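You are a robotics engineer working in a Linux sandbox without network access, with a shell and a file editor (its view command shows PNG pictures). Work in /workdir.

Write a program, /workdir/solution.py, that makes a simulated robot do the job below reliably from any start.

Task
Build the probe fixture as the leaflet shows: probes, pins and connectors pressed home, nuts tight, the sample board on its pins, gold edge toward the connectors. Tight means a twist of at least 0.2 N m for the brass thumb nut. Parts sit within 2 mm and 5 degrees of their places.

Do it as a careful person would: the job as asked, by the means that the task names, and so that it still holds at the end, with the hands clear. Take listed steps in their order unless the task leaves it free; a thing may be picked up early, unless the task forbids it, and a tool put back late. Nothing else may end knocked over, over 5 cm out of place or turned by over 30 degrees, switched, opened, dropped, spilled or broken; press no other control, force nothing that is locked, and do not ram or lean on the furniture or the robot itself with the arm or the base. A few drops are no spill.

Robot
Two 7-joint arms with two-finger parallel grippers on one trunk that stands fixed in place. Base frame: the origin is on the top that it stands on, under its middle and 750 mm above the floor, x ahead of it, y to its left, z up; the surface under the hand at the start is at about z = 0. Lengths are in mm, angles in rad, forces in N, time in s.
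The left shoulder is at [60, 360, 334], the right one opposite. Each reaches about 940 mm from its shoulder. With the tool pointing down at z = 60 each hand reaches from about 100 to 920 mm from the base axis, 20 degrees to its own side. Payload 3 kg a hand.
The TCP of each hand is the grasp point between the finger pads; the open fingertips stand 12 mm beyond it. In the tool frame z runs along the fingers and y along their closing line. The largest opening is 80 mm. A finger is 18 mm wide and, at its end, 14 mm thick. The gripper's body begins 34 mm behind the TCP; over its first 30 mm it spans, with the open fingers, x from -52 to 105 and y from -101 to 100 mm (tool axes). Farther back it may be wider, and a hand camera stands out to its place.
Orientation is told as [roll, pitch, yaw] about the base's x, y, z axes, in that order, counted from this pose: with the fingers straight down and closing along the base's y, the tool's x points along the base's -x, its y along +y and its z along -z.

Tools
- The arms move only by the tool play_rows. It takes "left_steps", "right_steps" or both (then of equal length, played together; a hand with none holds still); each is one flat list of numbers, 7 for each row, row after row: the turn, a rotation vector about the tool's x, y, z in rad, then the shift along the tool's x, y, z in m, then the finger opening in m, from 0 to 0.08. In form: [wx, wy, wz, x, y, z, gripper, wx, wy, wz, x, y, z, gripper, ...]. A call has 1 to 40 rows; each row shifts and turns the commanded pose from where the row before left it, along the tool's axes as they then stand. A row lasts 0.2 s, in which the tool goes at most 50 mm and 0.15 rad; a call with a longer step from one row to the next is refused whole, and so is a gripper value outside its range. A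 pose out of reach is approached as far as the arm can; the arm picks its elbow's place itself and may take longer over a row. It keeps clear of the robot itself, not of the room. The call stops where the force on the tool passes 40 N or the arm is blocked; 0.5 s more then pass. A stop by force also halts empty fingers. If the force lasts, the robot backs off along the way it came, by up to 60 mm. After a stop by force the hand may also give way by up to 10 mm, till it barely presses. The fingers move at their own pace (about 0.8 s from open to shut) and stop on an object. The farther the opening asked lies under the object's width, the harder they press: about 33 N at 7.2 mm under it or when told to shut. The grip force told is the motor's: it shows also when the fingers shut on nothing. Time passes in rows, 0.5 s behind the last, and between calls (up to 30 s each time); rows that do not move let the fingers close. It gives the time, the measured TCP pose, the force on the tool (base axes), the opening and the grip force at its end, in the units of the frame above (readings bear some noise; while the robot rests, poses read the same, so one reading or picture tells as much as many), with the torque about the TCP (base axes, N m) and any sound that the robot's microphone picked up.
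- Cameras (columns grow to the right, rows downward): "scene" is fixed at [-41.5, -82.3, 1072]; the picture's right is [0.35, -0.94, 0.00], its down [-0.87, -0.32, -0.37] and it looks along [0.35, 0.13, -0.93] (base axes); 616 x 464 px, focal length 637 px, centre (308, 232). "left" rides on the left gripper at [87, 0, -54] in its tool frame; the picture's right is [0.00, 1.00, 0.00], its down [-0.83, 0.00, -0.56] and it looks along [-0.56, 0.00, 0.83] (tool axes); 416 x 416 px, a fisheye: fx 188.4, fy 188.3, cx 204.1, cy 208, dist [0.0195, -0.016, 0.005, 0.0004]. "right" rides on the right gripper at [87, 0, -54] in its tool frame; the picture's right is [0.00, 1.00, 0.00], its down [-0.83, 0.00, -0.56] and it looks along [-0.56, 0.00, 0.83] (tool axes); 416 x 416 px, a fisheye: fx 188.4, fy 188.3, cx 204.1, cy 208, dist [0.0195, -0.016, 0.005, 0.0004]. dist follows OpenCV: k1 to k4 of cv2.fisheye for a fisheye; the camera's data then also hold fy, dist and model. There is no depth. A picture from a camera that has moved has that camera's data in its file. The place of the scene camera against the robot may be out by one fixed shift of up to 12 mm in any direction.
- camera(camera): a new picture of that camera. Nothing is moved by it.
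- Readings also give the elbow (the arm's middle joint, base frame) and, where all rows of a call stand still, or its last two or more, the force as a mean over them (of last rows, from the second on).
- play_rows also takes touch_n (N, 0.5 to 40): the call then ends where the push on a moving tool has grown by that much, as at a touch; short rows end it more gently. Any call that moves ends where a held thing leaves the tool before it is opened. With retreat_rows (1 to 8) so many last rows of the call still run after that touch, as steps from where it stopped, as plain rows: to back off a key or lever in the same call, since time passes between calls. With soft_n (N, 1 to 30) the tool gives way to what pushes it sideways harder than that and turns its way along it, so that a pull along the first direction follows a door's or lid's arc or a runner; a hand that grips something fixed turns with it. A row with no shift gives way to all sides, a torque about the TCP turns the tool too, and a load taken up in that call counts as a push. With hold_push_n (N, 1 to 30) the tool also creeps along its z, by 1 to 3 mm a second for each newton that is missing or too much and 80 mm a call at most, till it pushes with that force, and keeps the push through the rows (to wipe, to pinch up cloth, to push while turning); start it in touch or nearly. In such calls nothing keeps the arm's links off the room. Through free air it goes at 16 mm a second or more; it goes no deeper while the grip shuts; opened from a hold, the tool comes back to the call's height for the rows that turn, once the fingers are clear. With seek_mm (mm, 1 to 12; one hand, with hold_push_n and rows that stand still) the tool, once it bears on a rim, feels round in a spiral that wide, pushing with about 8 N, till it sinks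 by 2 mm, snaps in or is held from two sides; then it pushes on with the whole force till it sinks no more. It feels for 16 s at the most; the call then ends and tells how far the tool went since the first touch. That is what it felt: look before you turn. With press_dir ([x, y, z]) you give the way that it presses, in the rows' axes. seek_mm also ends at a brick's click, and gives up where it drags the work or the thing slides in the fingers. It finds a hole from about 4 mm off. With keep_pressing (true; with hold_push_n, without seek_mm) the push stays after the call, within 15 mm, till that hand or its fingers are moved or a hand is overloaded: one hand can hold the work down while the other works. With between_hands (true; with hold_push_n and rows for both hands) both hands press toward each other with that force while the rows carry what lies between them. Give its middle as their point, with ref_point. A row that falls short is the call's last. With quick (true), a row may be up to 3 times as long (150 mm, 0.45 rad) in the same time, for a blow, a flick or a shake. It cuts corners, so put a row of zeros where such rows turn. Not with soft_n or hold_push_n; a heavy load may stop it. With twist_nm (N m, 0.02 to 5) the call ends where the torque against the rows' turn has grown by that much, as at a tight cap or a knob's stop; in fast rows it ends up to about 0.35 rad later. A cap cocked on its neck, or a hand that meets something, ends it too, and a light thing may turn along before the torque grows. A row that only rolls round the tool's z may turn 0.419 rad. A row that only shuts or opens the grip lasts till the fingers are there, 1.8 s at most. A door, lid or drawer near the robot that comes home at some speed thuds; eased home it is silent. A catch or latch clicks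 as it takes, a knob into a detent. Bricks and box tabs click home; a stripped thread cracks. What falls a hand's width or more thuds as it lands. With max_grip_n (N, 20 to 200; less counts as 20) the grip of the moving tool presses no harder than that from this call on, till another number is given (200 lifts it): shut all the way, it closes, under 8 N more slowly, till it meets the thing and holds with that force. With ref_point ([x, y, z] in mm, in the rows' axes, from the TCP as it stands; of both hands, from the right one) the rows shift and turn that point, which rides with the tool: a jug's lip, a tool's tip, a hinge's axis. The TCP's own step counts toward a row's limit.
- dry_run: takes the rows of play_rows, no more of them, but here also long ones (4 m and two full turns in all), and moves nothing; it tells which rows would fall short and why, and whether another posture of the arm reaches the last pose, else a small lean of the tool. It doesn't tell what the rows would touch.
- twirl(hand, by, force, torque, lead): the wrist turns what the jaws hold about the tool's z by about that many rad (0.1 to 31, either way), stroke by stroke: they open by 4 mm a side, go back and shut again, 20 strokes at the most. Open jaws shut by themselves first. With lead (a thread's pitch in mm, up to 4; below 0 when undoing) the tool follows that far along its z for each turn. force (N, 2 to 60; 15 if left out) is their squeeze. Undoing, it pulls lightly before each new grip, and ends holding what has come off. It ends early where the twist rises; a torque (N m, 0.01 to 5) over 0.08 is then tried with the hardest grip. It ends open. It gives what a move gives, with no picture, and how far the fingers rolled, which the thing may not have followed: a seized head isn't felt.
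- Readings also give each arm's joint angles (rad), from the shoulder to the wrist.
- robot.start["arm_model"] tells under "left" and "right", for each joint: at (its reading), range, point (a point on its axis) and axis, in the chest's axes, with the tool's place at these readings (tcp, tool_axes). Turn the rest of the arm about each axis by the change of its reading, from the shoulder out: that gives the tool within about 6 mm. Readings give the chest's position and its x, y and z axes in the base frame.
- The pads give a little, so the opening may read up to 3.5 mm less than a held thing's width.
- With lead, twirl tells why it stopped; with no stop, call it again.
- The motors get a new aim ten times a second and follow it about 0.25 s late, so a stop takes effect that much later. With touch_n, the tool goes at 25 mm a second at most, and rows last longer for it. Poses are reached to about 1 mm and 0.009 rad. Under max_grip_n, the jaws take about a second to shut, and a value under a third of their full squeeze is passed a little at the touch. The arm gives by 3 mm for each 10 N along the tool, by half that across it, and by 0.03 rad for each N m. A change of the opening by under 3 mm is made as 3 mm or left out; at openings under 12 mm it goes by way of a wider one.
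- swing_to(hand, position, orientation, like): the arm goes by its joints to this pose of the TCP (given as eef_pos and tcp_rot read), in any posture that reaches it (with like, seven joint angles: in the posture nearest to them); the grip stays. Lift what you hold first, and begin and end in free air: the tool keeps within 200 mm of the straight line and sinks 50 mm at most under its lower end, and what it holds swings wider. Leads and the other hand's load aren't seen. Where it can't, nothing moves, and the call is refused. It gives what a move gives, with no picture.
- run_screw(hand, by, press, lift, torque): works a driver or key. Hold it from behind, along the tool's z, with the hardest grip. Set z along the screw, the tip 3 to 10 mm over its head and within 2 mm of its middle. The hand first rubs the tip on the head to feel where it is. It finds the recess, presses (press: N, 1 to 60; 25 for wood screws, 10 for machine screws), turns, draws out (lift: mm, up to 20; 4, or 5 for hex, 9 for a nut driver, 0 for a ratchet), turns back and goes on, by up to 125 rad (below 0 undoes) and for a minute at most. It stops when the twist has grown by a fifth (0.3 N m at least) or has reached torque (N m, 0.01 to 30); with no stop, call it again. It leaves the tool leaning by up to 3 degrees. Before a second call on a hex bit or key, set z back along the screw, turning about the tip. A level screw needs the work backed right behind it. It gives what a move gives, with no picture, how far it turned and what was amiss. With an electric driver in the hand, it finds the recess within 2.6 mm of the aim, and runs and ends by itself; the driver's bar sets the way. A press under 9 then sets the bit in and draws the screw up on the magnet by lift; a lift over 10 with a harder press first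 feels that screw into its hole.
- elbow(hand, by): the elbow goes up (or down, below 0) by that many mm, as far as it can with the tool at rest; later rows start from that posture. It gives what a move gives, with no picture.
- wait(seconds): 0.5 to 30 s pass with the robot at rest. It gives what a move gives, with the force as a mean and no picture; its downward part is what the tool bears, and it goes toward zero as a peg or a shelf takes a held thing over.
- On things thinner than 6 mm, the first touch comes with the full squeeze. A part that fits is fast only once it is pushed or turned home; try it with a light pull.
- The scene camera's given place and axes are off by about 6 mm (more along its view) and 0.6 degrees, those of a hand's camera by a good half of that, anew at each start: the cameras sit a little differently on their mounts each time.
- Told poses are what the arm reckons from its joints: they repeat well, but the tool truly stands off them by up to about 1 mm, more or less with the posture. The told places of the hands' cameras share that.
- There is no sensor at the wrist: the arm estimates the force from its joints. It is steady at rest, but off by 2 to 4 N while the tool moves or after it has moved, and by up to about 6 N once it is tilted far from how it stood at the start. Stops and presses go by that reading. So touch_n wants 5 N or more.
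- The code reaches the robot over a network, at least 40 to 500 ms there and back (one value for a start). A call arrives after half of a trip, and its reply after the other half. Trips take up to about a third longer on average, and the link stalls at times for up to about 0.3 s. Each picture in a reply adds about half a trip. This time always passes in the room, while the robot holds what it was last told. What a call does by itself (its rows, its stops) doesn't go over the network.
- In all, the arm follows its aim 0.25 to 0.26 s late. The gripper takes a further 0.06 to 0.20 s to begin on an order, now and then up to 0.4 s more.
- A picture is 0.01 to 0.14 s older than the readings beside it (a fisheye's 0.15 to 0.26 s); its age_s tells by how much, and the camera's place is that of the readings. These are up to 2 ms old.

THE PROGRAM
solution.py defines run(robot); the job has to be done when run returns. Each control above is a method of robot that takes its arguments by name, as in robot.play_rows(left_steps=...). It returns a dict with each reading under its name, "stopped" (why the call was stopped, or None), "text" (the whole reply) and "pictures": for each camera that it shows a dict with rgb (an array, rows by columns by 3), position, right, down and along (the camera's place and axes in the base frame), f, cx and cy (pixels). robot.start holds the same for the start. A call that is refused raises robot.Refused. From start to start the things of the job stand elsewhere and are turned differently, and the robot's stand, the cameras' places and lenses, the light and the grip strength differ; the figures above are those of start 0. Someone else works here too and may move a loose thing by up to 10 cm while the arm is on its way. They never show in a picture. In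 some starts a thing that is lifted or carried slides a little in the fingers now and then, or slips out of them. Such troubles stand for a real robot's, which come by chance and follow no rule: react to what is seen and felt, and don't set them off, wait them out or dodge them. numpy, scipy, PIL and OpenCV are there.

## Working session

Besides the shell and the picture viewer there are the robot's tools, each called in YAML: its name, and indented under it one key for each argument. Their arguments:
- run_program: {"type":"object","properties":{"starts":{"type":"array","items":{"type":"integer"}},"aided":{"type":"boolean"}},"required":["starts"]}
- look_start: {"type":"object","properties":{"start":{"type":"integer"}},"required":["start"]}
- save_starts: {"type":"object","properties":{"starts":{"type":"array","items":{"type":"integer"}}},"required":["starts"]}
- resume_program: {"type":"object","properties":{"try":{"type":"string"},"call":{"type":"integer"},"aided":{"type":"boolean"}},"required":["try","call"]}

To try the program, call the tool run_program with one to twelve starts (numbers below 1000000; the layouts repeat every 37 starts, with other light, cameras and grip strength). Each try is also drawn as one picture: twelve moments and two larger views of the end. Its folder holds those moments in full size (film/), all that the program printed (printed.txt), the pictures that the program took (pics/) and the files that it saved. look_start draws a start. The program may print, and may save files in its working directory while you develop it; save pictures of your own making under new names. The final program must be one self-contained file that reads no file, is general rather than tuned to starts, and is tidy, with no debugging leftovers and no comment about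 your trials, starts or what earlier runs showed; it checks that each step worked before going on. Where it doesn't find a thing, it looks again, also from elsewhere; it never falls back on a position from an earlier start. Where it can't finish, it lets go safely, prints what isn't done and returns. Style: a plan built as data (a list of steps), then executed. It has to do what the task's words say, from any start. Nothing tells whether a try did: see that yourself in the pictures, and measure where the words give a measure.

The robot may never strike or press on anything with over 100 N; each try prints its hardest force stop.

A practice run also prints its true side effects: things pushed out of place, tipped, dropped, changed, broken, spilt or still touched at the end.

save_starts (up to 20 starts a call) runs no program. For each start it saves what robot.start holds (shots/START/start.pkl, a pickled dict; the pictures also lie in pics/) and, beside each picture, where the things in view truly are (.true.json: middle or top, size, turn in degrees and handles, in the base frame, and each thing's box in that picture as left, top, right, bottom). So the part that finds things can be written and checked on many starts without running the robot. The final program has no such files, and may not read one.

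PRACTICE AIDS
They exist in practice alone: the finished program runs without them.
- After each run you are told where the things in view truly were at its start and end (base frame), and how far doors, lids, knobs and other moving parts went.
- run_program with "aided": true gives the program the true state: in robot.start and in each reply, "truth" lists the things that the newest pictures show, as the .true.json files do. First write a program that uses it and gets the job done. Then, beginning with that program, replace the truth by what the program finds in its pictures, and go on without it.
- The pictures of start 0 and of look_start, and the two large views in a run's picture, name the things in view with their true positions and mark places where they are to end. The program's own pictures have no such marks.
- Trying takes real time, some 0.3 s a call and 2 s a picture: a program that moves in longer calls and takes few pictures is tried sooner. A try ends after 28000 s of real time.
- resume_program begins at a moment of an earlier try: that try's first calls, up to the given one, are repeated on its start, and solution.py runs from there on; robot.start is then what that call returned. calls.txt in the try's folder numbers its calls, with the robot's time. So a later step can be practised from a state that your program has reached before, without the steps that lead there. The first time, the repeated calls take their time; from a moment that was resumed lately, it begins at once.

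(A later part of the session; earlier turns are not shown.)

```bash
cd /workdir/w; cat src/10_head.py src/20_shape.py src/60_arm.py
```

```text
"""Builds the probe fixture with two arms and their hand cameras.

Lengths are in mm and angles in rad. Things are modelled as a few rods and blocks, whose
edges and colours are matched to the pictures. PLAN, at the end, lists the steps of the job.
"""
from collections import namedtuple
from copy import copy
from dataclasses import dataclass, replace
from functools import lru_cache
from itertools import product

import cv2
import numpy as np
from scipy.spatial.transform import Rotation

# ---------------------------------------------------------------- geometry

X, Y, Z = np.eye(3)


def turn(vector):
    return Rotation.from_rotvec(vector).as_matrix()


def turn_of(matrix):
    return Rotation.from_matrix(matrix).as_rotvec()


def length(vector):
    return np.linalg.norm(vector, axis=-1)


def unit(vector):
    return vector / (length(vector)[..., None] + 1e-9)


def beyond(vector, leeway):
    """The part of a vector that exceeds the leeway."""
    return unit(vector) * max(0, length(vector) - leeway)


def wrap(angle, period=2 * np.pi):
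    return (angle + period / 2) % period - period / 2


def spread(low, high, step):
    """The middles of equal pieces of low..high, none longer than step."""
    count = max(1, int(np.ceil((high - low) / step)))
    return low + (np.arange(count) + 0.5) * (high - low) / count


class Pose:
    """A rigid placement: axes R (as columns) and origin p."""

    def __init__(self, R=np.eye(3), p=(0, 0, 0)):
        self.R, self.p = np.array(R, float), np.array(p, float)

    def __call__(self, points):
        return np.asarray(points) @ self.R.T + self.p

    def __matmul__(self, other):
        return Pose(self.R @ other.R, self(other.p))

    def __add__(self, shift):
        return Pose(self.R, self.p + shift)

    def inverse(self):
        return Pose(self.R.T, -self.R.T @ self.p)

    def turned(self, vector, pivot):
        R = turn(vector)
        return Pose(R @ self.R, R @ (self.p - pivot) + pivot)

    @property
    def yaw(self):
        return np.arctan2(self.R[1, 0], self.R[0, 0])


def tool_axes(yaw, pitch=0.0, roll=0.0):
    return Rotation.from_euler("xyz", [roll, pitch, yaw]).as_matrix() @ np.diag([-1.0, 1, -1])


def tilt_of(direction):
    """The turn that takes the vertical to a direction."""
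    return unit(np.cross(Z, direction)) * np.arccos(np.clip(direction[2], -1, 1))


def angle_between(one, other):
    return np.arccos(np.clip(((one.R * other.R).sum() - 1) / 2, -1, 1))


def around(point, reach):
    """A square area: least and most x, then y."""
    return point[0] - reach, point[0] + reach, point[1] - reach, point[1] + reach


# ---------------------------------------------------------------- shapes

# rims: the ends of a rod, lower and upper, that show an edge.
Solid = namedtuple("Solid", "middle half round colour rims", defaults=[()])


def rod(radius, low, high, colour=None, x=0, y=0, rims=(-1, 1)):
    return Solid((x, y, (low + high) / 2), (radius, radius, (high - low) / 2), True, colour, rims)


def block(long, wide, low, high, colour=None, x=0, y=0):
    return Solid((x, y, (low + high) / 2), (long / 2, wide / 2, (high - low) / 2), False, colour)


def hole(radius, level, x=0, y=0):
    return rod(radius, level, level, None, x, y, rims=[1 if level else -1])


def edges_of(solid, step):
    """Rows of: place (3), direction (3), the two faces' normals (3, 3), radius, angle from the eye."""
    middle, half, none = np.array(solid.middle, float), np.array(solid.half, float), np.zeros(3)
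    if solid.round:
        for side, angle in product(solid.rims, spread(0, 2 * np.pi, min(1.0, step / half[0]))):
            yield [*(middle + side * half[2] * Z), *none, *(side * Z), *none, half[0], angle]
        for side, level in product((-1, 1) if half[2] else (), spread(-half[2], half[2], step)):
            yield [*(middle + level * Z), *Z, *Z, *-Z, half[0], side * np.pi / 2]
        return
    for (i, j, k), a, b in product(((0, 1, 2), (1, 2, 0), (2, 0, 1)), (-1, 1), (-1, 1)):
        along, first, second = np.eye(3)[i], a * np.eye(3)[j], b * np.eye(3)[k]
        for t in spread(-half[i], half[i], step * max(1, half[i] / 30)) if half[i] > 2 else ():
            yield [*(middle + t * along + (first + second) * half), *along, *first, *second, 0, 0]


def points_in(solid, step, reach=1.0):
    """A grid of points through the solid, out to the given share of its size."""
    lines = [np.linspace(-h, h, int(np.ceil(2 * h / step)) + 1) for h in np.array(solid.half) * reach]
    grid = np.array(list(product(*lines)))
    if solid.round:
        grid[:, :2] *= np.minimum(1, solid.half[0] * reach / (length(grid[:, :2]) + 1e-9))[:, None]
    return grid + solid.middle


class Shape:
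    """Rods along z and blocks, in a thing's own frame. The first solid is its main body."""

    def __init__(self, *solids, step=3.0, middle=None):
        self.solids = solids
        self.bulk = [s for s in solids if s.half[2] > 0]
        self.middles = np.array([s.middle for s in self.bulk], float)
        self.halves = np.array([s.half for s in self.bulk], float)
        self.round = np.array([s.round for s in self.bulk])
        self.middle = np.array(middle or solids[0].middle, float)
        self.radius = (length(self.middles - self.middle) + length(self.halves)).max()
        self.edges = np.array([row for s in solids for row in edges_of(s, step)], np.float32)
        alike = np.hstack([self.edges[:, 3:13], (self.edges[:, 13] * self.edges[:, 5])[:, None]])
        self.groups = np.concatenate([[0], np.cumsum(np.diff(alike, axis=0).any(1))])
        cloud = np.vstack([points_in(s, max(5, step / 3)) for s in self.bulk])
        self.cloud = cloud[self.gap(cloud) > -0.5]
        self.core = points_in(solids[0], max(4, max(solids[0].half) / 3), 0.6)
        spots = [(p, s.colour) for s in self.bulk if s.colour
                 for p in points_in(s, max(6, max(s.half) / 3), 0.7 if max(s.half) > 10 else 0.55)]
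        self.spots = np.array([p for p, _ in spots], np.float32).reshape(-1, 3)
        self.tints = np.array([colour for _, colour in spots])

    def outline(self, eye, stride=1):
        """Edge points, their directions and which face the eye, for eyes (n, 3) in the own frame."""
        place, direction, first, second = (self.edges[::stride, i:i + 3] for i in (0, 3, 6, 9))
        radius, angle = self.edges[::stride, 12:13], self.edges[::stride, 13]
        sight = eye[:, None] - place
        bearing = np.arctan2(sight[..., 1], sight[..., 0]) + angle
        cos, sin = np.cos(bearing), np.sin(bearing)
        outward, onward = np.stack([cos, sin, 0 * cos], -1), np.stack([-sin, cos, 0 * cos], -1)
        rim = ~direction.any(1)
        facing = ((sight * first).sum(-1) > 0) | ((sight * second).sum(-1) > 0) | (rim & (np.cos(angle) > 0))
        return place + radius * outward, direction + rim[:, None] * onward, facing

    def entries(self, eye, points, grow=0.0):
        """For each point and solid: at what share of the way from the eye the solid is entered."""
        start, way = eye - self.middles, (points - eye)[:, None] + 1e-7
        half = self.halves + grow
        ends = np.stack([(-half - start) / way, (half - start) / way])
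        enter, leave = ends.min(0).max(-1), ends.max(0).min(-1)
        a, b = (way[..., :2] ** 2).sum(-1), (way * start)[..., :2].sum(-1)
        square = b * b - a * ((start[:, :2] ** 2).sum(-1) - half[:, 0] ** 2)
        root = np.sqrt(np.abs(square)) * np.sign(square)
        enter = np.where(self.round, np.maximum(enter, (-b - root) / a), enter)
        leave = np.where(self.round, np.minimum(leave, (-b + root) / a), leave)
        return np.where((enter < leave) & (enter > 0), enter, np.inf)

    def tints_seen(self, eye):
        """For each coloured spot: the colour that the eye meets on the way to it, and where."""
        entries = self.entries(eye, self.spots)
        fronts = eye + np.minimum(entries.min(1), 1)[:, None] * (self.spots - eye)
        return np.array([solid.colour or "" for solid in self.bulk])[entries.argmin(1)], fronts

    def from_above(self, axes):
        """A copy without the edges and spots that mostly lie hidden when it rests with these axes."""
        eyes = self.middle + np.array([[110 * np.cos(a), 110 * np.sin(a), 200] for a in np.arange(12) * np.pi / 6]) @ axes
        points, _, facing = self.outline(eyes)
        shown = np.array([(self.entries(eye, row, -0.4) >= 1).all(1) for eye, row in zip(eyes, points)])
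        spots = np.mean([self.tints_seen(eye)[0] == self.tints for eye in eyes], 0) > 0.45
        seen = copy(self)
        seen.edges = self.edges[(shown & facing).sum(0) > 0.6 * facing.sum(0)]
        seen.spots, seen.tints = self.spots[spots], self.tints[spots]
        return seen

    def lowest(self, pose):
        return (self.middles @ pose.R[2] - self.halves @ np.abs(pose.R[2])).min() + pose.p[2]

    def gap(self, points):
        """The distance of each point from the shape; below zero inside it."""
        offset = np.abs(np.asarray(points)[:, None] - self.middles)
        over = offset - self.halves
        over[:, self.round, 0] = length(offset[:, self.round, :2]) - self.halves[self.round, 0]
        over[:, self.round, 1] = -np.inf
        return (length(np.maximum(over, 0)) + np.minimum(over.max(-1), 0)).min(1)


# ---------------------------------------------------------------- the arms

CARRY, ROLL = 160, 0.41

# Outer points of the hand and the wrist, and how far each must stay from the other arm's column and from the mast.
BULGES = np.array([(0, 100, -70), (0, -100, -70), (105, 0, -70), (0, 0, -207)])
BULGE_ROOM = np.array([(122, 68), (122, 68), (122, 68), (194, 98)])


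class Mishap(Exception):
    """Something went otherwise than planned; the step can be tried again."""


class Arm:
    """One arm: where it is and where it is told to be, what it holds, and its camera."""

    def __init__(self, robot, side):
        self.robot, self.side, self.sign = robot, side, 1 if side == "left" else -1
        self.shoulder = np.add(robot.start["arm_model"][side]["point"][0], robot.start["chest position"])
        self.rest = Pose(tool_axes(0), self.shoulder + [200, 380 * self.sign, 6])
        self.columns = np.array([self.shoulder[:2] * [1, -1] - [14, 0], [self.shoulder[0] - 100, 0]])
        self.read(robot.start)
        self.aim, self.opening = self.pose, 80
        self.mount, self.white = MOUNT, None
        self.held, self.grip = None, None
        self.shunned = []

    def read(self, reply):
        roll, pitch, yaw = reply[f"{self.side}_tcp_rot"]
        self.pose = Pose(tool_axes(yaw, pitch, roll), reply[f"{self.side}_eef_pos"])
        self.gap, self.joints = reply[f"{self.side}_opening"], reply[f"{self.side}_joint angles"]

    @property
    def resting(self):
        return length(self.aim.p - self.rest.p) < 10

    def bearing(self, pose):
        """The tool's tilt, its yaw without the tilt, and how far that yaw is from the middle of the wrist's range."""
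        tilt = tilt_of(-pose.R[:, 2])
        x, y, _ = pose.p - self.shoulder
        middle = np.arctan2(y, x) - self.sign * np.pi / 4
        twist = wrap(Pose(turn(-tilt) @ pose.R).yaw + np.pi - middle)
        return tilt, middle + twist, twist

    def strain(self, pose):
        """How hard it is to come down to a pose: near zero at ease, large at a limit of the joints."""
        tilt, _, twist = self.bearing(pose)
        down = pose.R[:, 2]
        wrists = pose.p + np.linspace(0, max(0, CARRY - pose.p[2]), 4)[:, None] * Z - 207 * down - self.shoulder
        spans = np.hypot(wrists @ down, length(np.cross(wrists, down)) - 88)
        room = length(pose(BULGES)[:, None, :2] - self.columns) - BULGE_ROOM
        excess = [(220 - spans.min()) / 8, (spans.max() - 675) / 12, (abs(twist) - 2.1) / 0.2, (20 - room.min()) / 6,
                  (-self.sign * pose.p[1] - 300) / 25]
        failed = sum(np.exp(-(length(pose.p - other.p) / 35) ** 2 - (angle_between(pose, other) / 0.45) ** 2)
                     for other in self.shunned)
        return np.exp(np.minimum(excess, 9)).sum() + 10 * failed + 0.1 * abs(twist)

    def route(self, target, height):
        """Poses that lead up, across and over the target, around the shoulder and within the wrist's range."""
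        ends = []
        for pose in (self.aim, target):
            tilt, yaw, _ = self.bearing(pose)
            ends.append([*pose.p[:2] - self.shoulder[:2], max(pose.p[2], height), yaw, *tilt])
        ends = np.array(ends)
        change = ends[1] - ends[0]
        closest = 300 if self.held and self.held.kind.name in LARGE else min(330, *length(ends[:, :2]))
        count = int(max(length(change[:3]) / 44, (abs(change[3]) + length(change[4:])) / 0.14)) + 2
        between = np.linspace(*ends, count)
        between[:, :2] *= np.maximum(1, closest / length(between[:, :2]))[:, None]
        return [Pose(turn(tilt) @ tool_axes(yaw), self.shoulder * [1, 1, 0] + [x, y, z])
                for x, y, z, yaw, *tilt in (ends[0], *between, ends[1])]

    def rows(self, poses, step, swing):
        """Rows that lead through the poses, none longer than step and swing. A mere roll may be as long as ROLL."""
        rows = []
        for start, end in zip([self.aim, *poses], poses):
            vector, shift = turn_of(start.R.T @ end.R), start.R.T @ (end.p - start.p)
            rolls = length(shift) < 0.9 and length(vector[:2]) < min(0.045, 0.2 * length(vector))
            count = int(max(length(shift) / step, length(vector) / max(swing, ROLL * rolls))) + 1
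            rows += [[*vector / count, *turn(-vector * i / count) @ shift / count / 1000, self.opening / 1000]
                     for i in range(count)]
        return np.array(rows)

    def steps(self, rows):
        return {f"{self.side}_steps": rows.ravel().tolist()}

    def reaches(self, poses):
        rows = self.rows(poses[:-1][::1 + len(poses) // 12] + poses[-1:], 200, 1.5)
        return "fall short" not in self.robot.dry_run(**self.steps(rows))["text"]

    def play(self, poses, step=46, strict=True, **options):
        """Leads the tool through the poses. Tells whether one of the options stopped it, and what was heard.

        If strict, it is a Mishap to fall short or to be stopped otherwise.
        """
        rows, end = self.rows(poses, step, 0.145), poses[-1]
        for part in np.array_split(rows, (len(rows) + 39) // 40):
            reply = self.robot.play_rows(**self.steps(part), **options)
            self.read(reply)
            short = "out of reach" in reply["text"]
            if reply["stopped"] or short:
                break
        if reply["stopped"] or short or "hold_push_n" in options:
            self.aim = self.pose
        elif length(end.p - self.aim.p) > 25:
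            self.aim = end.turned(beyond(turn_of(self.pose.R @ end.R.T), 0.012), end.p) + beyond(self.pose.p - end.p, 0.8)
        else:
            self.aim = end
        if self.held:
            self.held.pose = self.pose @ self.grip.pose.inverse()
            if self.gap < self.grip.width / 2:
                thing, self.held = self.held, None
                thing.score = 0
                raise Mishap(f"the {thing.kind.name} slipped out of the fingers")
        if strict and (short or (reply["stopped"] and not options)):
            self.shunned.append(end)
            raise Mishap(f"the {self.side} arm {'fell short' if short else 'was stopped on its way'}")
        return bool(reply["stopped"]), reply["text"]

    def unwind(self, on_the_spot=True):
        """Rises, since a swing dips, and swings the elbow back over the line from the shoulder to the hand.

        If it can't rise or is not to stay on the spot, it swings out into free air.
        """
        height = CARRY + 60 * np.clip(abs(self.joints[2]) - 0.6, 0, 1.5)
        self.play([self.aim + max(0, height - self.aim.p[2]) * Z], strict=False)
        target = self.aim if on_the_spot and self.aim.p[2] > CARRY - 5 else Pose(tool_axes(0), (340, 100 * self.sign, 300))
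        _, yaw, twist = self.bearing(target)
        like = np.array(self.joints) * [0, 1, 0, 1, 1, 1, 0]
        like[[0, 6]] = self.sign * np.array([twist - yaw, twist]) - np.pi / 4
        angles = Rotation.from_matrix(target.R @ tool_axes(0)).as_euler("xyz")
        try:
            reply = self.robot.swing_to(hand=self.side, position=target.p.tolist(), orientation=angles.tolist(), like=like.tolist())
        except self.robot.Refused:
            return
        self.read(reply)
        self.aim = self.pose if reply["stopped"] or length(self.pose.p - target.p) > 3 else target

    def go(self, target, **options):
        return self.play([target, target], **options)

    def open(self, opening):
        self.opening, self.held = min(80, opening), None
        self.play([self.aim], strict=False)

    def shut(self):
        self.opening = 0
        self.play([self.aim], strict=False)

    def shove(self, force, depth):
        """Pushes down by this depth with about this force. Tells what was heard.

        Under the load the arm gives way upward and, the more it is stretched, outward; the rows make up for both.
        """
        outward = (self.aim.p - self.shoulder) * [1, 1, 0]
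        give = 0.3 * force * (Z + unit(outward) * np.interp(length(outward), (240, 380), (0, 0.3)))
        poses = [self.aim + (-share * give - down * Z) for share, down in ((0.6, 0), (0.7, depth), (1.1, depth), (1.1, depth))]
        return self.play(poses, step=1.2, touch_n=force + 4)[1]

    def seek(self, force, width):
        """Feels round for a hole, pushing down. Tells what was heard."""
        return self.play([self.aim] * 8, hold_push_n=force, press_dir=(-self.aim.R[2]).tolist(), seek_mm=width)[1]

    def shoot(self):
        return self.robot.camera(camera=self.side)["pictures"][self.side], self.pose, round(self.gap)

    def view(self, picture, pose, gap):
        view = View(picture, pose @ self.mount, self.white)
        view.cover(hand(gap, gap), pose, grow=0.5)
        return view

    def look(self):
        return self.view(*self.shoot())
```

```bash
cd /workdir/w; cat src/70_plan.py src/50_match.py
```

```text
# ---------------------------------------------------------------- choosing grips

TOO_HARD = 25
FIXED = "base", "tray"

# One way to have a part in hand: the part's pose, and by how much the fingers open around it.
Hold = namedtuple("Hold", "cost arm grip pose play")


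class Surroundings:
    """What stands near a place, as points, to tell how cramped the hand would be there."""

    def __init__(self, place, things, bulky):
        groups = [(thing.pose(thing.shape.cloud), 1.3 if thing.kind.name in FIXED else 2.0 if thing.seat else 3.0, thing)
                  for thing in things if length(thing.middle - place) < thing.shape.radius + 300] + [(bulky, 8.0, None)]
        groups = [(points[(length((points - place)[:, :2]) < 260) & (points[:, 2] > place[2] - 70)], *rest)
                  for points, *rest in groups]
        self.points = np.vstack([points for points, _, _ in groups])
        self.owners = np.repeat(np.arange(len(groups)), [len(points) for points, _, _ in groups])
        self.margins, self.things = np.array([group[1] for group in groups]), [group[2] for group in groups]

    def costs(self, shape, tool):
        """For each neighbour, a cost that grows as the hand comes near it."""
        points = tool.inverse()(self.points)
        depth, across = points[:, 2], length(points[:, :2])
        near = (depth < 25) & (across < np.where(depth < -20, 135, 75))
        gaps = np.full(len(self.things), 100.0)
        np.minimum.at(gaps, self.owners[near], shape.gap(points[near]))
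        costs = 4 * np.exp(-gaps / self.margins)
        costs[-1] = min(costs[-1], 6 + 2 * np.log1p(costs[-1]))
        return costs

    def cramp(self, shape, tool):
        return self.costs(shape, tool).sum() + np.exp(min(9, -shape.lowest(tool) / 0.7))


def tilt_cost(tool):
    return 3 * max(0, 1 + tool.R[2, 2]) ** 0.5 + (TOO_HARD if tool.R[2, 2] > -0.6 else 0)


def holds(arms, grip, poses, surroundings, plays):
    """For each arm that can, the cheapest way to have a part in this grip at one of the poses."""
    best = {}
    for pose in poses:
        tool = pose @ grip.pose
        if tilt_cost(tool) > TOO_HARD:
            continue
        costs = {arm: arm.strain(tool) + tilt_cost(tool) + 0.3 * arm.resting for arm in arms}
        for rank, play in enumerate(plays):
            hopeful = [arm for arm in arms if costs[arm] + rank < (best[arm].cost if arm in best else TOO_HARD)]
            cramp = hopeful and surroundings.cramp(hand(grip.width, grip.width + play), tool)
            for arm in hopeful:
                if costs[arm] + rank + cramp < (best[arm].cost if arm in best else TOO_HARD):
                    best[arm] = Hold(costs[arm] + rank + cramp, arm, grip, pose, play)
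    return list(best.values())


def snatch(arms, thing, surroundings):
    """The cheapest hold of any sort, straight or askew, by which a cramped part can at least be taken out."""
    cloud, (long, *_, high) = thing.pose(thing.shape.cloud), thing.shape.halves[0]
    line = long * X if long > high else high * Z

    def hold(values):
        along, across, back, yaw, pitch, roll = values
        R = turn(yaw * Z) @ tool_axes(0, pitch, roll)
        tool = Pose(R, thing.pose(thing.shape.middle + np.sin(along) * line) + R @ [7 * np.sin(across), 0, -2 - 5.5 * np.sin(back)])
        x, y, z = tool.inverse()(cloud).T
        between = y[(abs(x) < 11) & (z < 14)]
        tool, width = tool + R[:, 1] * (between.min() + between.max()) / 2, round(np.ptp(between)) + 1
        closing = abs(R[:, 1] @ thing.pose.R)
        skew = np.arccos(min(1, max(length(closing[:2]), closing[2]) if thing.kind.round else closing.max()))
        cost = (20 * skew ** 2 + np.sin(along) ** 2 + np.sin(across) ** 2 + np.sin(back) + width / 12 + tilt_cost(tool)
                + surroundings.cramp(hand(width - 4, width + 3), tool) + TOO_HARD * (width > 70))
        grip = Grip(thing.pose.inverse() @ tool, width, None)
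        return min((Hold(cost + arm.strain(tool), arm, grip, thing.pose, 4) for arm in arms), key=lambda one: one.cost), values

    random = np.random.default_rng(0)
    tried = [hold(random.normal(size=6) * [2, 2, 2, 9, 0.35, 0.15]) for _ in range(600)]
    for size in (0.4, 0.25, 0.15, 0.1, 0.05):
        tried = sorted(tried, key=lambda trial: trial[0].cost)[:12]
        tried += [hold(values + size * random.normal(size=6) * [2, 2, 2, 1, 0.6, 0.4]) for _, values in tried * 15]
    return min((one for one, _ in tried), key=lambda one: one.cost)


def clash(one, other, pose):
    """Whether two hands come too near, the other one at this pose in the frame of the one."""
    return any((a.gap(b_pose(b.cloud)) < np.where(b.cloud[:, 2] > -34.5, 0.5, 3)).any()
               for a, b, b_pose in ((one, other, pose), (other, one, pose.inverse())))


def meeting(giver, given, taker, taken, twins):
    """Where two arms can hold one part in these grips: the cost, the giver's pose, and the part's twin for the taker."""
    best = TOO_HARD, None, None
    giving, taking = hand(given.width, given.width + 7), hand(taken.width, taken.width + 10)
    for twin in twins:
        other = given.pose.inverse() @ twin @ taken.pose
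        if any(clash(giving, taking, other + apart) for apart in (0, -25 * other.R[:, 2], -55 * other.R[:, 2], 25 * Z, 60 * Z)):
            continue
        toward = unit(Z - other.R[:, 2]) * -giver.sign
        side = unit(np.cross(toward, X if abs(toward[0]) < 0.9 else Y))
        for swing, roll in product((0, 0.5, -0.5), np.arange(12) * np.pi / 6):
            R = turn(swing * Z) @ turn(roll * Y) @ np.array([side, toward, np.cross(side, toward)])
            tool = Pose(R, (350, 0, 260))
            cost = sum(arm.strain(pose) + 2 * (1 + pose.R[2, 2]) ** 2 for arm, pose in ((giver, tool), (taker, tool @ other)))
            best = min(best, (cost + abs(swing), tool, twin), key=lambda choice: choice[0])
    return best


# How a part gets to its seat: straight, through the other hand (with place and tool), or by way of a free spot.
Way = namedtuple("Way", "cost thing pick place tool twin", defaults=(None, None, None))


def best_way(arms, thing, seat, at_thing, at_seat, bound):
    """The cheapest way to bring a thing to the seat, if one costs less than the bound."""
    kind, best, picks, places = thing.kind, Way(bound, None, None), [], []
    here, there = ([pose @ twin for twin in kind.twins] for pose in (thing.pose, seat))
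    for grip in kind.grips:
        if grip.cost + 1 > best.cost:
            break
        taken = holds(arms, grip, here, at_thing, (13, 7))
        put = holds(arms, grip, there, at_seat, (7,)) if kind.goes_on_in(grip) else []
        picks, places = picks + taken, places + put
        for pick, place in product(taken, put):
            if pick.arm is place.arm and grip.cost + pick.cost + place.cost < best.cost:
                best = Way(grip.cost + pick.cost + place.cost, thing, pick, place)
    pairs = [(4 + pick.cost + pick.grip.cost + place.cost + place.grip.cost, pick, place)
             for pick, place in product(picks, places) if pick.arm is not place.arm and kind.shape.radius < 50]
    for cost, pick, place in sorted(pairs, key=lambda pair: pair[0])[:1500]:
        if cost + 1 > best.cost:
            break
        extra, tool, twin = meeting(pick.arm, pick.grip, place.arm, place.grip, kind.twins[::3] if kind.round else kind.twins)
        if tool and cost + extra < best.cost:
            best = Way(cost + extra, thing, pick, place, tool, twin)
    for pick in picks:
        if 15 + pick.cost + pick.grip.cost < best.cost:
            best = Way(15 + pick.cost + pick.grip.cost, thing, pick)
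    if best.cost > 20 and kind.shape.radius < 50:
        pick = snatch(arms, thing, at_thing)
        best = min(best, Way(17 + pick.cost, thing, pick), key=lambda way: way.cost)
    return best


def weighted(views, middles):
    """Each view with the numbers of the places that it is among the nearest to, and its weight for them."""
    ranges = np.zeros((len(views), len(middles)), np.float32)
    for view, row in zip(views, ranges):
        row += length(middles - view.eye.p)
        near = np.flatnonzero(row < 400)
        row[near] *= np.where(view.sees(middles[near]), 1, 3)
    least = ranges.min(0)
    for view, row in zip(views, ranges):
        weight = (least / row) ** 2
        near = np.flatnonzero(weight > 0.4)
        for start in range(0, len(near), 2000):
            yield view, near[start:start + 2000], weight[near[start:start + 2000]]


def colour_share(shape, R, middles, views, width, count=20):
    """For many poses at once: how much of the shape's colours the views show there."""
    shares = 1.0
    for name in dict.fromkeys(shape.tints):
        spots = shape.spots[shape.tints == name] - np.float32(shape.middle)
        spots = spots[np.linspace(0, len(spots) - 1, min(len(spots), count)).astype(int)]
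        sums = np.zeros((2, len(R)))
        for view, at, weight in weighted(views, middles):
            pixels = view.project(spots @ np.float32(R[at]).transpose(0, 2, 1) + middles[at, None])
            seen = pick_up(view.clear, pixels)
            sums[:, at] += weight * np.array([pick_up(view.colour(name, width), pixels) * seen, 0.8 * seen + 0.2]).sum(2)
        shares = shares * (sums[0] / sums[1] + (0 if name == shape.solids[0].colour else 0.7))
    return shares


def edge_share(shape, R, middles, views, width, count):
    """For many poses at once: how well about so many points of the shape's edges match the views."""
    sums = np.zeros((2, len(R)))
    for view, at, weight in weighted(views, middles):
        axes = np.float32(R[at]).transpose(0, 2, 1)
        origin = np.float32(middles[at] - R[at] @ shape.middle)[:, None]
        eyes = ((np.float32(view.eye.p) - origin) @ np.float32(R[at]))[:, 0]
        points, directions, facing = shape.outline(eyes, 1 + len(shape.edges) // count)
        pixels = view.project(points @ axes + origin)
        along = unit(view.project((points + directions) @ axes + origin) - pixels)
        seen = facing * pick_up(view.clear, pixels)
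        agreed = -agreement(pick_up(view.lines(width), pixels), along)
        sums[:, at] += weight * np.array([agreed * seen, 0.8 * seen + 0.2 * facing]).sum(2)
    return sums[0] / (sums[1] + 1e-6) + 0.1


def match(thing, views, others=()):
    """How well a placed thing explains the views, from zero to one. A missing edge or colour weighs heavily."""
    shape, pose = thing.shape, thing.pose
    edges, colours, most = np.zeros((2, shape.groups[-1] + 1)), {}, 0
    for view in views:
        weight = (100 / length(view.eye.p - thing.middle)) ** 2
        _, pixels, normals, groups = trace(view, shape, pose, others)
        offsets, clearness = edge_offsets(view, pixels, normals, 1.0)
        np.add.at(edges[0], groups, weight * clearness * np.exp(-0.7 * offsets ** 2))
        np.add.at(edges[1], groups, weight)
        most = max(most, len(groups) / len(shape.edges))
        tints, fronts = shape.tints_seen(pose.inverse()(view.eye.p))
        spots, seen = pose(shape.spots), unhidden(view, pose(fronts), others)
        for name in set(tints[seen]) - {""}:
            pixels = view.project(spots[seen & (tints == name)])
            telling = np.where(pick_up(view.rgb, pixels).max(1) > GLARE, 0.1, 1)
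            shown = pick_up(view.colour(name, 0), pixels)
            colours[name] = colours.get(name, 0) + weight * np.array([shown @ telling, telling.sum()])
    if not colours or not edges.any():
        return 0.0
    shares = [(np.sqrt(got * total).sum() / total.sum()) ** 2 for got, total in (edges, np.transpose(list(colours.values())))]
    return np.prod(shares) * min(1, most / 0.15) / thing.kind.shown


def calibrate(pictures):
    """From pictures of an open hand: its camera's place in the tool frame, and the gripper's colour."""
    view = View({**pictures[0], "rgb": np.median([picture["rgb"] for picture in pictures], 0)}, MOUNT)
    shifts = np.array(list(product(np.arange(-10, 10.1, 1.0), repeat=3)))
    tried = PADS, np.tile(np.eye(3), (len(shifts), 1, 1)), PADS.middle + shifts, [view], 1.0
    rough = Pose(p=shifts[np.argmax(edge_share(*tried, 100) * colour_share(*tried))])
    pads = fit(PADS, rough, [view], [0.004] * 3 + [3] * 3, pivot=MOUNT.p)
    return pads.inverse() @ MOUNT, pick_up(blur(view.rgb, 5), view.project(np.array([22, 0, -52])))


# ---------------------------------------------------------------- finding things

SURE = 0.41


def nearest(views, point, count=4):
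    """The views that show a point best."""
    ranked = sorted((view for view in views if view.sees(point)), key=lambda view: length(view.eye.p - point))
    return [view for view in ranked[:count] if length(view.eye.p - point) < 2.4 * length(ranked[0].eye.p - point)]


def best_apart(scores, points, apart, count):
    """The numbers of the best scores whose points lie apart."""
    chosen, scores = [], scores.copy()
    while len(chosen) < count and len(scores) and scores.max() > 0:
        chosen.append(scores.argmax())
        scores[length(points - points[chosen[-1]]) < apart] = 0
    return chosen


def seen_from_all(views, points, image_of):
    """The mean, over the nearest views, of what a map made from each view shows at the points."""
    sums = np.zeros((2, len(points)))
    for view, at, weight in weighted(views, points):
        pixels = view.project(points[at])
        sums[:, at] += weight * pick_up(view.clear, pixels) * np.array([pick_up(image_of(view), pixels), 1 + 0 * at])
    return sums[0] / (sums[1] + 0.05)


def promising(shape, middles, views, others):
    """The free places where the views show the shape's main colour and some edges; lone patches first."""
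    reach, tint = min(12, round(np.sort(shape.halves[0])[1] / 3, 1)), shape.solids[0].colour
    merit = seen_from_all(views, middles, lambda view: view.colour(tint, reach))
    merit *= np.tanh(8 * seen_from_all(views, middles, lambda view: view.busy(2.5 * reach)))
    middles, merit = middles[merit > 0.12], merit[merit > 0.12]
    if shape.radius < 50 and len(middles):
        merit *= 1.1 - seen_from_all(views, middles, lambda view: view.colour(tint, 12))
    middles = middles[np.argsort(-merit)]
    for other in others:
        near = np.flatnonzero(length(middles - other.middle) < other.shape.radius + 4)
        middles = np.delete(middles, near[other.gap(middles[near]) < 2], 0)
    return middles[:8000 if tint in ("grey", "steel") else 1200]


def polish(shape, stance, R, middles, views, step):
    """Improves rough poses by trying many around each of them, in ever smaller steps."""
    free = np.array([stance.lean, stance.lean, stance.period > 0, 1, 1, 1.5 * (stance.level is None)])
    trials = np.random.default_rng(0).normal(size=(int(20 * free.sum()), 6)) * free
    trials[0] = 0
    for size in step * np.array([0.8, 0.55, 0.35, 0.2]):
        tried_R = turn(trials[:, :3] * size / shape.radius) @ R[:, None]
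        tried_middles = middles[:, None] + trials[:, 3:] * size
        tried = shape, tried_R.reshape(-1, 3, 3), tried_middles.reshape(-1, 3), views, round(1 + size) / 2
        best = np.arange(len(R)), (edge_share(*tried, 130) * colour_share(*tried)).reshape(len(R), -1).argmax(1)
        R, middles = tried_R[best], tried_middles[best]
    return [Pose(axes, middle - axes @ shape.middle) for axes, middle in zip(R, middles)]


def settle(thing, views, others, shift=3.0):
    """Fits a resting thing to the views, and scores it anew. A tipped thing loses by reaching into others."""
    lean, rise = 0.1 * thing.stance.lean, shift if thing.stance.level is None else 0.7
    thing.pose = fit(thing.shape, thing.pose, views, [lean, lean, 0.2, shift, shift, rise], others)
    thing.score = match(thing, views, others)
    for other in others:
        if thing.pose.R[2, 2] < 0.9 and length(other.middle - thing.middle) < other.shape.radius + thing.shape.radius:
            thing.score *= np.exp(-6 * (other.gap(thing.pose(thing.shape.cloud)) < -1.5).mean())
    return thing


def straighten(thing):
    """Lays a thing that is nearly level quite level. A round one is turned so that its y axis is level."""
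    pose, axis = thing.pose, thing.pose.R[:, 2]
    if thing.kind.round and abs(axis[2]) < 0.999:
        level = unit(np.cross(Z, axis))
        pose = Pose(np.array([np.cross(level, axis), level, axis]).T, pose.p)
    tilt = min((tilt_of(way) for way in (*pose.R.T, *-pose.R.T) if way[2] > 0.5), key=length)
    thing.pose = pose.turned(-tilt, thing.middle) if length(tilt) * thing.shape.radius < 1.6 else pose
    return thing


def search(kind, stance, count, views, area, levels, others):
    """Candidates for a kind of thing in one stance, in an area (least and most x, then y), at about these levels."""
    whole = stance.shape or kind.shape
    shape = whole.from_above(stance.axes)
    step = float(np.clip(shape.radius / 9, 2.5, 7))
    lift = -((whole.cloud - shape.middle) @ stance.axes.T)[:, 2].min()
    heights = lift + np.array(levels if stance.level is None else [stance.level])
    middles = np.array(list(product(spread(*area[:2], step), spread(*area[2:], step), heights)))
    yaws = spread(-stance.period / 2, stance.period / 2, 1.8 * step / shape.radius)
    middles = promising(shape, middles, views, others)
    if not len(middles):
        return []
    R, middles = np.tile(turn(yaws[:, None] * Z) @ stance.axes, (len(middles), 1, 1)), np.repeat(middles, len(yaws), 0)
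    width = round(step) / 2
    if len(R) > 5000:
        rough = (colour_share(shape, R, middles, views, width, 8) if shape.radius > 50
                 else edge_share(shape, R, middles, views, width, 24))
        kept = np.argsort(-rough)[:5000]
        R, middles = R[kept], middles[kept]
    scores = colour_share(shape, R, middles, views, width) * edge_share(shape, R, middles, views, width, 100)
    keys = np.hstack([middles * [1, 1, 0.3], R[:, :, 0] * shape.radius / 2, R[:, :, 2] * shape.radius / 2])
    best = best_apart(scores, keys, 3.5 * step, 2 * count + (2 if shape.radius > 50 else 12))
    poses = polish(shape, stance, R[best], middles[best], views, step) if best else []
    if abs(stance.axes[2, 2]) < 0.1:
        poses += [pose.turned(np.pi * Z, pose(shape.middle)) for pose in poses[:2 * count]]
    things = [Thing(whole, pose, kind, stance) for pose in poses]
    return [settle(thing, nearest(views, thing.middle), others) for thing in things]


def overlap(one, other):
    """Whether two things claim the same space."""
    if length(one.middle - other.middle) > one.shape.radius + other.shape.radius:
        return False
    return any((b.gap(a.pose(a.shape.core)) < 0).mean() > 0.2 for a, b in ((one, other), (other, one)))


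def certain(thing, views):
    """Whether a thing matches well, and was seen twice from near enough for its size."""
    ranges = np.array([length(view.eye.p - thing.middle) for view in views if view.sees(thing.middle)]) - 1.5 * thing.shape.radius
    return thing.score >= SURE and (ranges < 170).any() and (ranges < 235).sum() >= 2


def either_way_up(thing, views, others):
    """A nut on its head has the outline of an upright one: it is taken as such if that matches nearly as well."""
    if thing.shape is not NUT or thing.pose.R[2, 2] < 0.9:
        return thing
    over = settle(replace(thing, pose=thing.pose.turned(np.pi * Y, thing.middle)), nearest(views, thing.middle), others)
    return replace(over, score=thing.score) if over.score > 0.7 * thing.score else thing


def find(kind, count, views, area, levels, others, stances, plausible):
    """Plausible things of a kind, best first. Later stances are tried only while fewer than count are certain."""
    candidates, best = [], []
    for stance in stances:
        sure = [thing for thing in best if certain(thing, views)]
        if len(sure) >= count:
            break
        candidates += filter(plausible, search(kind, stance, count - len(sure), views, area, levels, [*others, *sure]))
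        best = []
        for thing in sorted(candidates, key=lambda thing: -thing.score):
            if thing.score >= thing.stance.least and len(best) < count + 2 and not any(overlap(thing, t) for t in [*best, *others]):
                best.append(thing)
    return sorted((either_way_up(thing, views, others) for thing in best), key=lambda thing: not certain(thing, views))


def find_bulky(views, area):
    """Points on what else stands on the table: dark bins, which are tall, and cloth."""
    xs, ys = spread(*area[:2], 8), spread(*area[2:], 8)
    grid = np.array(list(product(xs, ys, [40.0])))
    dark, cloth = (seen_from_all(views, grid, lambda view: view.colour(name, 0)) for name in ("black", "cloth"))
    taken = cv2.morphologyEx(np.uint8(dark + cloth > 0.55).reshape(len(xs), -1), cv2.MORPH_OPEN, np.ones((6, 6)))
    count, labels = cv2.connectedComponents(taken)
    patches = [labels.ravel() == label for label in range(1, count)]
    return np.vstack([np.zeros((0, 3))] + [grid[patch] + rise * Z for patch in patches
                                           for rise in ((5, 40, 75) if dark[patch].mean() > 0.2 else (5,))])
```

```bash
cd /workdir/w; cat src/40_view.py; cat hook.py; cat build.py; cat extra.py
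```

```text
# ---------------------------------------------------------------- pictures

def pick_up(image, pixels):
    """The image's values at fractional pixel places; zero outside it."""
    flat = np.float32(pixels).reshape(-1, 2)
    padded = np.vstack([flat, np.zeros((1024 - len(flat) % 1024, 2), np.float32)]).reshape(-1, 1024, 2)
    values = cv2.remap(image, padded, None, cv2.INTER_LINEAR)
    return values.reshape(-1, *image.shape[2:])[:len(flat)].reshape(pixels.shape[:-1] + image.shape[2:])


def blur(image, width):
    return cv2.GaussianBlur(image, (0, 0), width)


def eye_of(picture):
    axes = np.array([picture["right"], picture["down"], picture["along"]]).T
    return Pose(Rotation.from_matrix(axes).as_matrix(), picture["position"])


@lru_cache(None)
def pixel_grid(height, width):
    return np.float32(np.dstack(np.meshgrid(np.arange(width), np.arange(height))))


class View:
    """One picture of a hand's fisheye camera, with the place that it was taken from."""

    def __init__(self, picture, eye, white=(190, 190, 190)):
        self.eye, self.rgb, self.white = eye, np.float32(picture["rgb"]), np.float32(white)
        self.focal = np.float32([picture["f"], picture["fy"]])
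        self.centre = np.float32([picture["cx"], picture["cy"]])
        self.dist = [float(k) for k in picture["dist"]]
        self.pixels = pixel_grid(*self.rgb.shape[:2])
        self.clear = np.float32(length(self.pixels - self.centre) < 0.485 * self.rgb.shape[1])
        self.bare = self

    def project(self, points):
        q = (np.float32(points) - np.float32(self.eye.p)) @ np.float32(self.eye.R)
        across = np.hypot(q[..., 0], q[..., 1]) + 1e-6
        angle = np.arctan2(across, q[..., 2])
        square, (k1, k2, k3, k4) = angle * angle, self.dist
        bent = angle * (1 + square * (k1 + square * (k2 + square * (k3 + square * k4))))
        return q[..., :2] * (bent / across)[..., None] * self.focal + self.centre

    def rays(self, pixels):
        flat = (pixels - self.centre) / self.focal
        angle = bent = length(flat)[..., None]
        for _ in range(3):
            angle = bent / (1 + sum(k * angle ** (2 * i + 2) for i, k in enumerate(self.dist)))
        return np.concatenate([unit(flat) * np.sin(angle), np.cos(angle)], -1) @ self.eye.R.T

    def cover(self, shape, pose, grow=1.5):
        """Leaves out the part of the picture that this shape hides; the whole is kept as bare."""
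        self.bare = copy(self)
        coarse = self.pixels[1::3, 1::3]
        inward = pose.inverse()
        far = inward(self.eye.p + 1000 * self.rays(coarse.reshape(-1, 2)))
        free = np.isinf(shape.entries(inward(self.eye.p), far, grow)).all(1).reshape(coarse.shape[:2])
        self.clear = self.clear * (cv2.resize(np.float32(free), self.clear.shape[::-1]) > 0.7)

    def sees(self, points):
        return pick_up(self.clear, self.project(points)) > 0.99

    @lru_cache(24)
    def lines(self, width):
        """The direction of the local edge, as a doubled angle; of length one on a clear edge."""
        if width:
            return blur(self.lines(0), width)
        log = np.log(self.rgb + 10)
        gx, gy = (cv2.Scharr(log, -1, *d, scale=1 / 32) for d in ((1, 0), (0, 1)))
        xx, yy, xy = (cv2.transform(square, np.full((1, 3), 1 / 3)) for square in (gx * gx, gy * gy, gx * gy))
        return np.dstack([xx - yy, 2 * xy]) / (xx + yy + FAINT_EDGE ** 2)[..., None]

    @lru_cache(1)
    def busy(self, width):
        """How rich in edges each pixel's surroundings are."""
        return blur(cv2.magnitude(*cv2.split(self.lines(1.0))), width)

    @lru_cache(36)
    def colour(self, name, width):
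        """How well each pixel has the named colour, from zero to one."""
        if width:
            return blur(self.colour(name, 0), width)
        red, blue, red_leeway, blue_leeway, least, most = COLOURS[name]
        r, g, b = cv2.split(np.log((self.rgb + 10) / (self.white + 10)))
        off, light = ((r - g - red) / red_leeway) ** 2 + ((b - g - blue) / blue_leeway) ** 2, np.exp(10 * cv2.max(r, cv2.max(g, b)))
        shown = 1 / (1 + off * off * off + least ** 10 / light + light / most ** 10)
        return shown * self.gleam() if name == "gleam" else shown

    def gleam(self):
        """How far each pixel, or one close by, outshines its wider surroundings, from zero to one."""
        red = self.rgb[..., 0]
        rise = np.log((red + 10) / (np.float32(cv2.medianBlur(np.uint8(red), 51)) + 10))
        return np.tanh((cv2.dilate(np.maximum(rise, 0), np.ones((5, 5))) / 0.2) ** 2)


@dataclass(eq=False)
class Thing:
    shape: Shape
    pose: Pose
    kind: Kind = None
    stance: Stance = None
    score: float = 1.0
    seat: Pose = None

    @property
    def middle(self):
        return self.pose(self.shape.middle)

    def gap(self, points):
        return self.shape.gap(self.pose.inverse()(points))


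def unhidden(view, points, things):
    """Which points the view shows, with these things in the way."""
    seen = view.sees(points)
    ways = unit(points - view.eye.p)
    for thing in things:
        near = seen & (length(np.cross(ways, thing.middle - view.eye.p)) < thing.shape.radius)
        if near.any():
            inward = thing.pose.inverse()
            seen[near] = (thing.shape.entries(inward(view.eye.p), inward(points[near]), -0.4) >= 1).all(1)
    return seen


def trace(view, shape, pose, others=()):
    """The visible edge points of a placed shape, their pixels, the normals there and their edges' numbers."""
    points, directions, facing = shape.outline(pose.inverse()(view.eye.p)[None])
    points, directions = pose(points[facing]), directions[facing] @ pose.R.T
    pixels = view.project(points)
    along = view.project(points + directions) - pixels
    scale = view.focal[0] / length(points - view.eye.p)
    keep = unhidden(view, points, [Thing(shape, pose), *others]) & (length(along) > 0.25 * scale)
    return points[keep], pixels[keep], unit(along[keep])[:, ::-1] * [-1, 1], shape.groups[facing[0]][keep]


def edge_offsets(view, pixels, normals, window):
    """How far along each normal the picture's edge lies, and how clear it is there."""
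    places = np.arange(-int(5 * window) - 2, int(5 * window) + 3) / 2
    profile = pick_up(view.rgb, pixels[:, None] + places[:, None] * normals[:, None])
    change = profile[:, 2:] - profile[:, :-2]
    slope = length(change)
    clearness = np.tanh(slope / (length(profile[:, 1:-1]) + 20) / (2 * FAINT_EDGE))
    left, middle, right = slope[:, :-2], slope[:, 1:-1], slope[:, 2:]
    merit = ((middle >= left) & (middle > right)) * (clearness * slope ** 0.3)[:, 1:-1]
    best = np.argmax(merit * np.exp(-0.5 * (places[2:-2] / window) ** 2), 1)
    at = np.arange(len(best)), best
    nudge = 0.25 * (right - left)[at] / (2 * middle - left - right + 1e-6)[at]
    offsets = places[2:-2][best] + np.clip(nudge, -0.5, 0.5)
    lines = pick_up(view.lines(0), pixels + offsets[:, None] * normals)
    return offsets, np.clip(agreement(lines, normals), 0, 1) * (merit[at] > 0)


def agreement(lines, normals):
    nx, ny = normals[..., 0], normals[..., 1]
    return lines[..., 0] * (nx * nx - ny * ny) + lines[..., 1] * 2 * nx * ny


def fit(shape, pose, views, doubt, others=(), axes=np.eye(3), pivot=None):
    """Moves a pose till the shape's edges lie on those of the views.

    doubt tells how far it may be off: three turns about the pivot and three shifts, in the given axes.
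    """
    pivot = pose(shape.middle) if pivot is None else pivot
    doubt, moved = np.array(doubt, float), np.zeros(6)
    for window in (2.5, 1.8, 1.2, 0.9, 0.9):
        normal, target = np.eye(6), -moved
        for view in views:
            points, pixels, normals, _ = trace(view, shape, pose, others)
            if len(points) < 4:
                continue
            offsets, clearness = edge_offsets(view, pixels, normals, window)
            pull = ((view.project(points[:, None] + np.eye(3) / 2) - pixels[:, None]) * normals[:, None]).sum(-1) * 2
            slopes = np.hstack([np.cross(points - pivot, pull) @ axes, pull @ axes]) * doubt
            weights = clearness / (1 + (offsets / (0.6 * window)) ** 2) / window ** 2
            normal = normal + slopes.T @ (slopes * weights[:, None])
            target = target + slopes.T @ (offsets * weights)
        step = np.linalg.solve(normal, target)
        moved += step
        vector, shift = (step * doubt).reshape(2, 3) @ axes.T
        pose, pivot = pose.turned(vector, pivot) + shift, pivot + shift
    return pose


# ================= development hook (not part of the final program)
import pickle as _pk, time as _tm, sys as _sys, os as _os, traceback as _tb
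_LOG=open('log.txt','w'); _ST={'n':0,'truth':None,'clock':0,'shots':0,'cpu':_tm.process_time()}
RESUME=None; CAP=2300
def log(*a): print(*a,file=_LOG,flush=True)
def _f(v,k=1): return '('+','.join(f'{x:.{k}f}' for x in v)+')'
def _d(t,po=None):
    po=po or t.pose; sh=t.shape; c=po((sh.cloud.min(0)+sh.cloud.max(0))/2)
    return f"{_f(c)} t{np.degrees(np.arccos(np.clip(po.R[2,2],-1,1))):.1f} y{np.degrees(po.yaw):.1f}"
_NM={'fixture base':'base','white spacer':'spacer','guide plate':'plate','green sample board':'board','locating pin':'pin','brass thumb nut':'nut'}
def _tr(t):
    T=[u for u in _ST['truth'] or [] if t.kind and _NM.get(u['name'],u['name'])==t.kind.name]
    if not T: return ''
    u=min(T,key=lambda u:length(np.array(u['centre'])-t.middle))
    return f" TRUE {_f(u['centre'],0)} t{u['tilt']} y{u['yaw']:.0f}"
class _Proxy:
    def __init__(s,robot): s._r=robot; s.start=robot.start; s.Refused=robot.Refused
    def __getattr__(s,name):
        f=getattr(s._r,name)
        def call(**kw):
            cpu=_tm.process_time()-_ST['cpu']
            if _ST['clock']>CAP: log('CAPPED'); raise SystemExit('capped')
            try: r=f(**kw)
            except s.Refused as e: log('  REFUSED',name,e); raise
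            _ST['cpu']=_tm.process_time(); _ST['n']+=1; _ST['clock']=r.get('clock',_ST['clock'])
            head=f"  #{_ST['n']} {_ST['clock']:.0f}s"+(f" cpu{cpu:.0f}" if cpu>1.5 else '')
            if name=='camera': _ST['truth']=r.get('truth'); log(head,'camera',kw['camera'],'shot',_ST['shots'])
            elif name=='dry_run':
                if 'fall short' in r['text']: log(head,'dry',r['text'][:300].replace('\n',' '))
            else:
                side='left' if 'left_steps' in kw or kw.get('hand')=='left' else 'right'; g=lambda k:r[side+'_'+k]
                opts={k:v for k,v in kw.items() if not k.endswith('_steps') and k!='press_dir'}
                extra=[l for l in r['text'].split('\n') if 'heard' in l or 'reach' in l or 'since' in l]
                log(head,side[0],name if name!='play_rows' else f"{len(kw[side+'_steps'])//7}r",opts or '',_f(g('eef_pos')),_f(g('tcp_rot'),2),'F',_f(g('wrist_force'),0),f"Mz{g('moment')[2]:.2f} o{g('opening')} g{g('grip_force'):.0f} q7 {g('joint angles')[6]:.2f} q3 {g('joint angles')[2]:.2f}",('STOP '+r['stopped'][:60]) if r['stopped'] else '',*[e[:200] for e in extra])
            return r
        return call
def _wrap(cls,name,before=None,after=None):
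    old=getattr(cls,name)
    def new(self,*a,**k):
        if before: before(self,*a,**k)
        r=old(self,*a,**k)
        if after: after(self,r,*a,**k)
        return r
    setattr(cls,name,new)
def _shot(arm,r):
    _os.makedirs('shots',exist_ok=True); job=_ST['job']
    _pk.dump(dict(side=arm.side,pic=r[0],pose=(r[1].R,r[1].p),gap=r[2],truth=_ST['truth'],n=_ST['n'],state=_state(job,False)),open(f"shots/{_ST['shots']}.pkl",'wb')); _ST['shots']+=1
_wrap(Arm,'shoot',after=_shot)
_P=lambda p:None if p is None else (p.R,p.p)
_U=lambda p:None if p is None else Pose(*p)
def _state(job,bulky=True):
    return dict(things=[(t.kind.name,_P(t.pose),t.stance and tuple(t.stance)[:5],t.score,_P(t.seat)) for t in job.things],bulky=job.bulky if bulky else None,
      arms=[dict(aim=_P(a.aim),pose=_P(a.pose),gap=a.gap,opening=a.opening,mount=_P(a.mount),white=a.white,held=job.things.index(a.held) if a.held else None,grip=a.grip and (_P(a.grip.pose),*a.grip[1:]),shunned=[_P(p) for p in a.shunned],shoulder=a.shoulder) for a in job.arms],n=_ST['n'])
def _restore(job,S):
    job.things=[Thing(LEAFLET_STAND if n=='leaflet' else KINDS[n].shape,_U(p),KINDS[n],st and Stance(*st),sc,_U(se)) for n,p,st,sc,se in S['things']]
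    if S['bulky'] is not None: job.bulky=S['bulky']
    for a,d in zip(job.arms,S['arms']):
        a.aim,a.pose,a.gap,a.opening,a.mount,a.white=_U(d['aim']),_U(d['pose']),d['gap'],d['opening'],_U(d['mount']),d['white']
        a.joints=[0]*7; a.held=None if d['held'] is None else job.things[d['held']]; a.grip=d['grip'] and Grip(_U(d['grip'][0]),*d['grip'][1:]); a.shunned=[_U(p) for p in d['shunned']]
RECHECK=False
def _do(job,step):
    _ST['job']=job; k=_ALL.index(step)
    if k==20 and RECHECK:
        for s in _ALL[16:20]:
            log(f"== STEP 99 recheck")
            try: job.screw_on(s)
            except Mishap: pass
    pass; _os.makedirs('states',exist_ok=True); _pk.dump(_state(job),open(f'states/{k}.pkl','wb'))
    log(f"== STEP {k} {step.name} after call {_ST['n']} at {_ST['clock']:.0f}s")
_ALL=list(PLAN)
_wrap(Job,'do',before=_do)
def _hd(h):
    tool=h.pose@h.grip.pose; tilt,yaw,tw=h.arm.bearing(tool)
    return f"{h.arm.side[0]} c{h.cost:.1f} g{h.grip.cost or 0:.1f}{'SNATCH' if h.grip.cost is None else ''} w{h.grip.width} t{np.degrees(length(tilt)):.0f} z{tool.p[2]:.0f} play{h.play}"
_wrap(Job,'choose',after=lambda job,w,*a:log(f"WAY {w.cost:.1f} {w.thing.kind.name} {_d(w.thing)} | {_hd(w.pick)} | {_hd(w.place) if w.place else 'RELAY'} {'HANDOVER' if w.tool else ''}"))
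_wrap(Job,'note',after=lambda job,r,t:log(f"NOTE {t.kind.name} {t.score:.2f} {_d(t)}{_tr(t)}"))
_wrap(Job,'check_hold',after=lambda job,r,arm,view:log(f"HOLD {_d(arm.held)}{_tr(arm.held)} tcp in part {_f(arm.grip.pose.p)} lean {_f(np.degrees(tilt_of(-arm.grip.pose.R[:,2]))[:2])} best {_ST.get('best',0):.2f}") or _ST.update(best=0))
for _n in ('hunt','set_down','hand_over','look_closer'): _wrap(Job,_n,before=lambda job,*a,_n=_n,**k:log('DO',_n))
_match=match
def match(thing,views,others=()):
    s=_match(thing,views,others); fr=_sys._getframe(1); who=fr.f_code.co_name
    if who in('<genexpr>','<listcomp>'): who=fr.f_back.f_code.co_name
    if who=='check_hold': _ST['best']=max(_ST.get('best',0),s)
    elif who!='settle': log(f"   {who}: {thing.kind.name if thing.kind else ''} {s:.2f} {_d(thing)}{_tr(thing)}")
    return s
_mi=Mishap.__init__
def _mishap(self,*a): log('MISHAP',*a); _mi(self,*a)
Mishap.__init__=_mishap
_run=run
def run(robot):
    global PLAN
    robot=_Proxy(robot)
    if RESUME:
        S=_pk.load(open(f'/workdir/runs/{RESUME[0]}/states/{RESUME[1]}.pkl','rb')); PLAN=_ALL[RESUME[1]:RESUME[2]]; _ST['n']=S['n']
        robot.start={**_pk.load(open('/workdir/shots/0/start.pkl','rb')),**robot.start}
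        _wrap(Job,'__init__',after=lambda job,r,*a:_restore(job,S))
    try: _run(robot)
    except Exception: log(_tb.format_exc()); raise
    log(f"END at {_ST['clock']:.0f}s, {_ST['n']} calls, {_ST['shots']} shots, cpu {_tm.process_time():.0f} mem {__import__('resource').getrusage(0).ru_maxrss//1024}")
"""build.py [final]: src/*.py -> /workdir/w/sol.py (library) ; and /workdir/solution.py with 'dev' or 'final'"""
import glob,sys
text=''.join(open(f).read() for f in sorted(glob.glob('/workdir/w/src/*.py'))).rstrip()+'\n'
open('/workdir/w/sol.py','w').write(text)
if len(sys.argv)>1:
    if sys.argv[1]=='dev': text+='\n\n'+open('/workdir/w/hook.py').read()
    if len(sys.argv)>2: text+='\n\n'+open(sys.argv[2]).read()
    open('/workdir/solution.py','w').write(text)
CAP=3600
```

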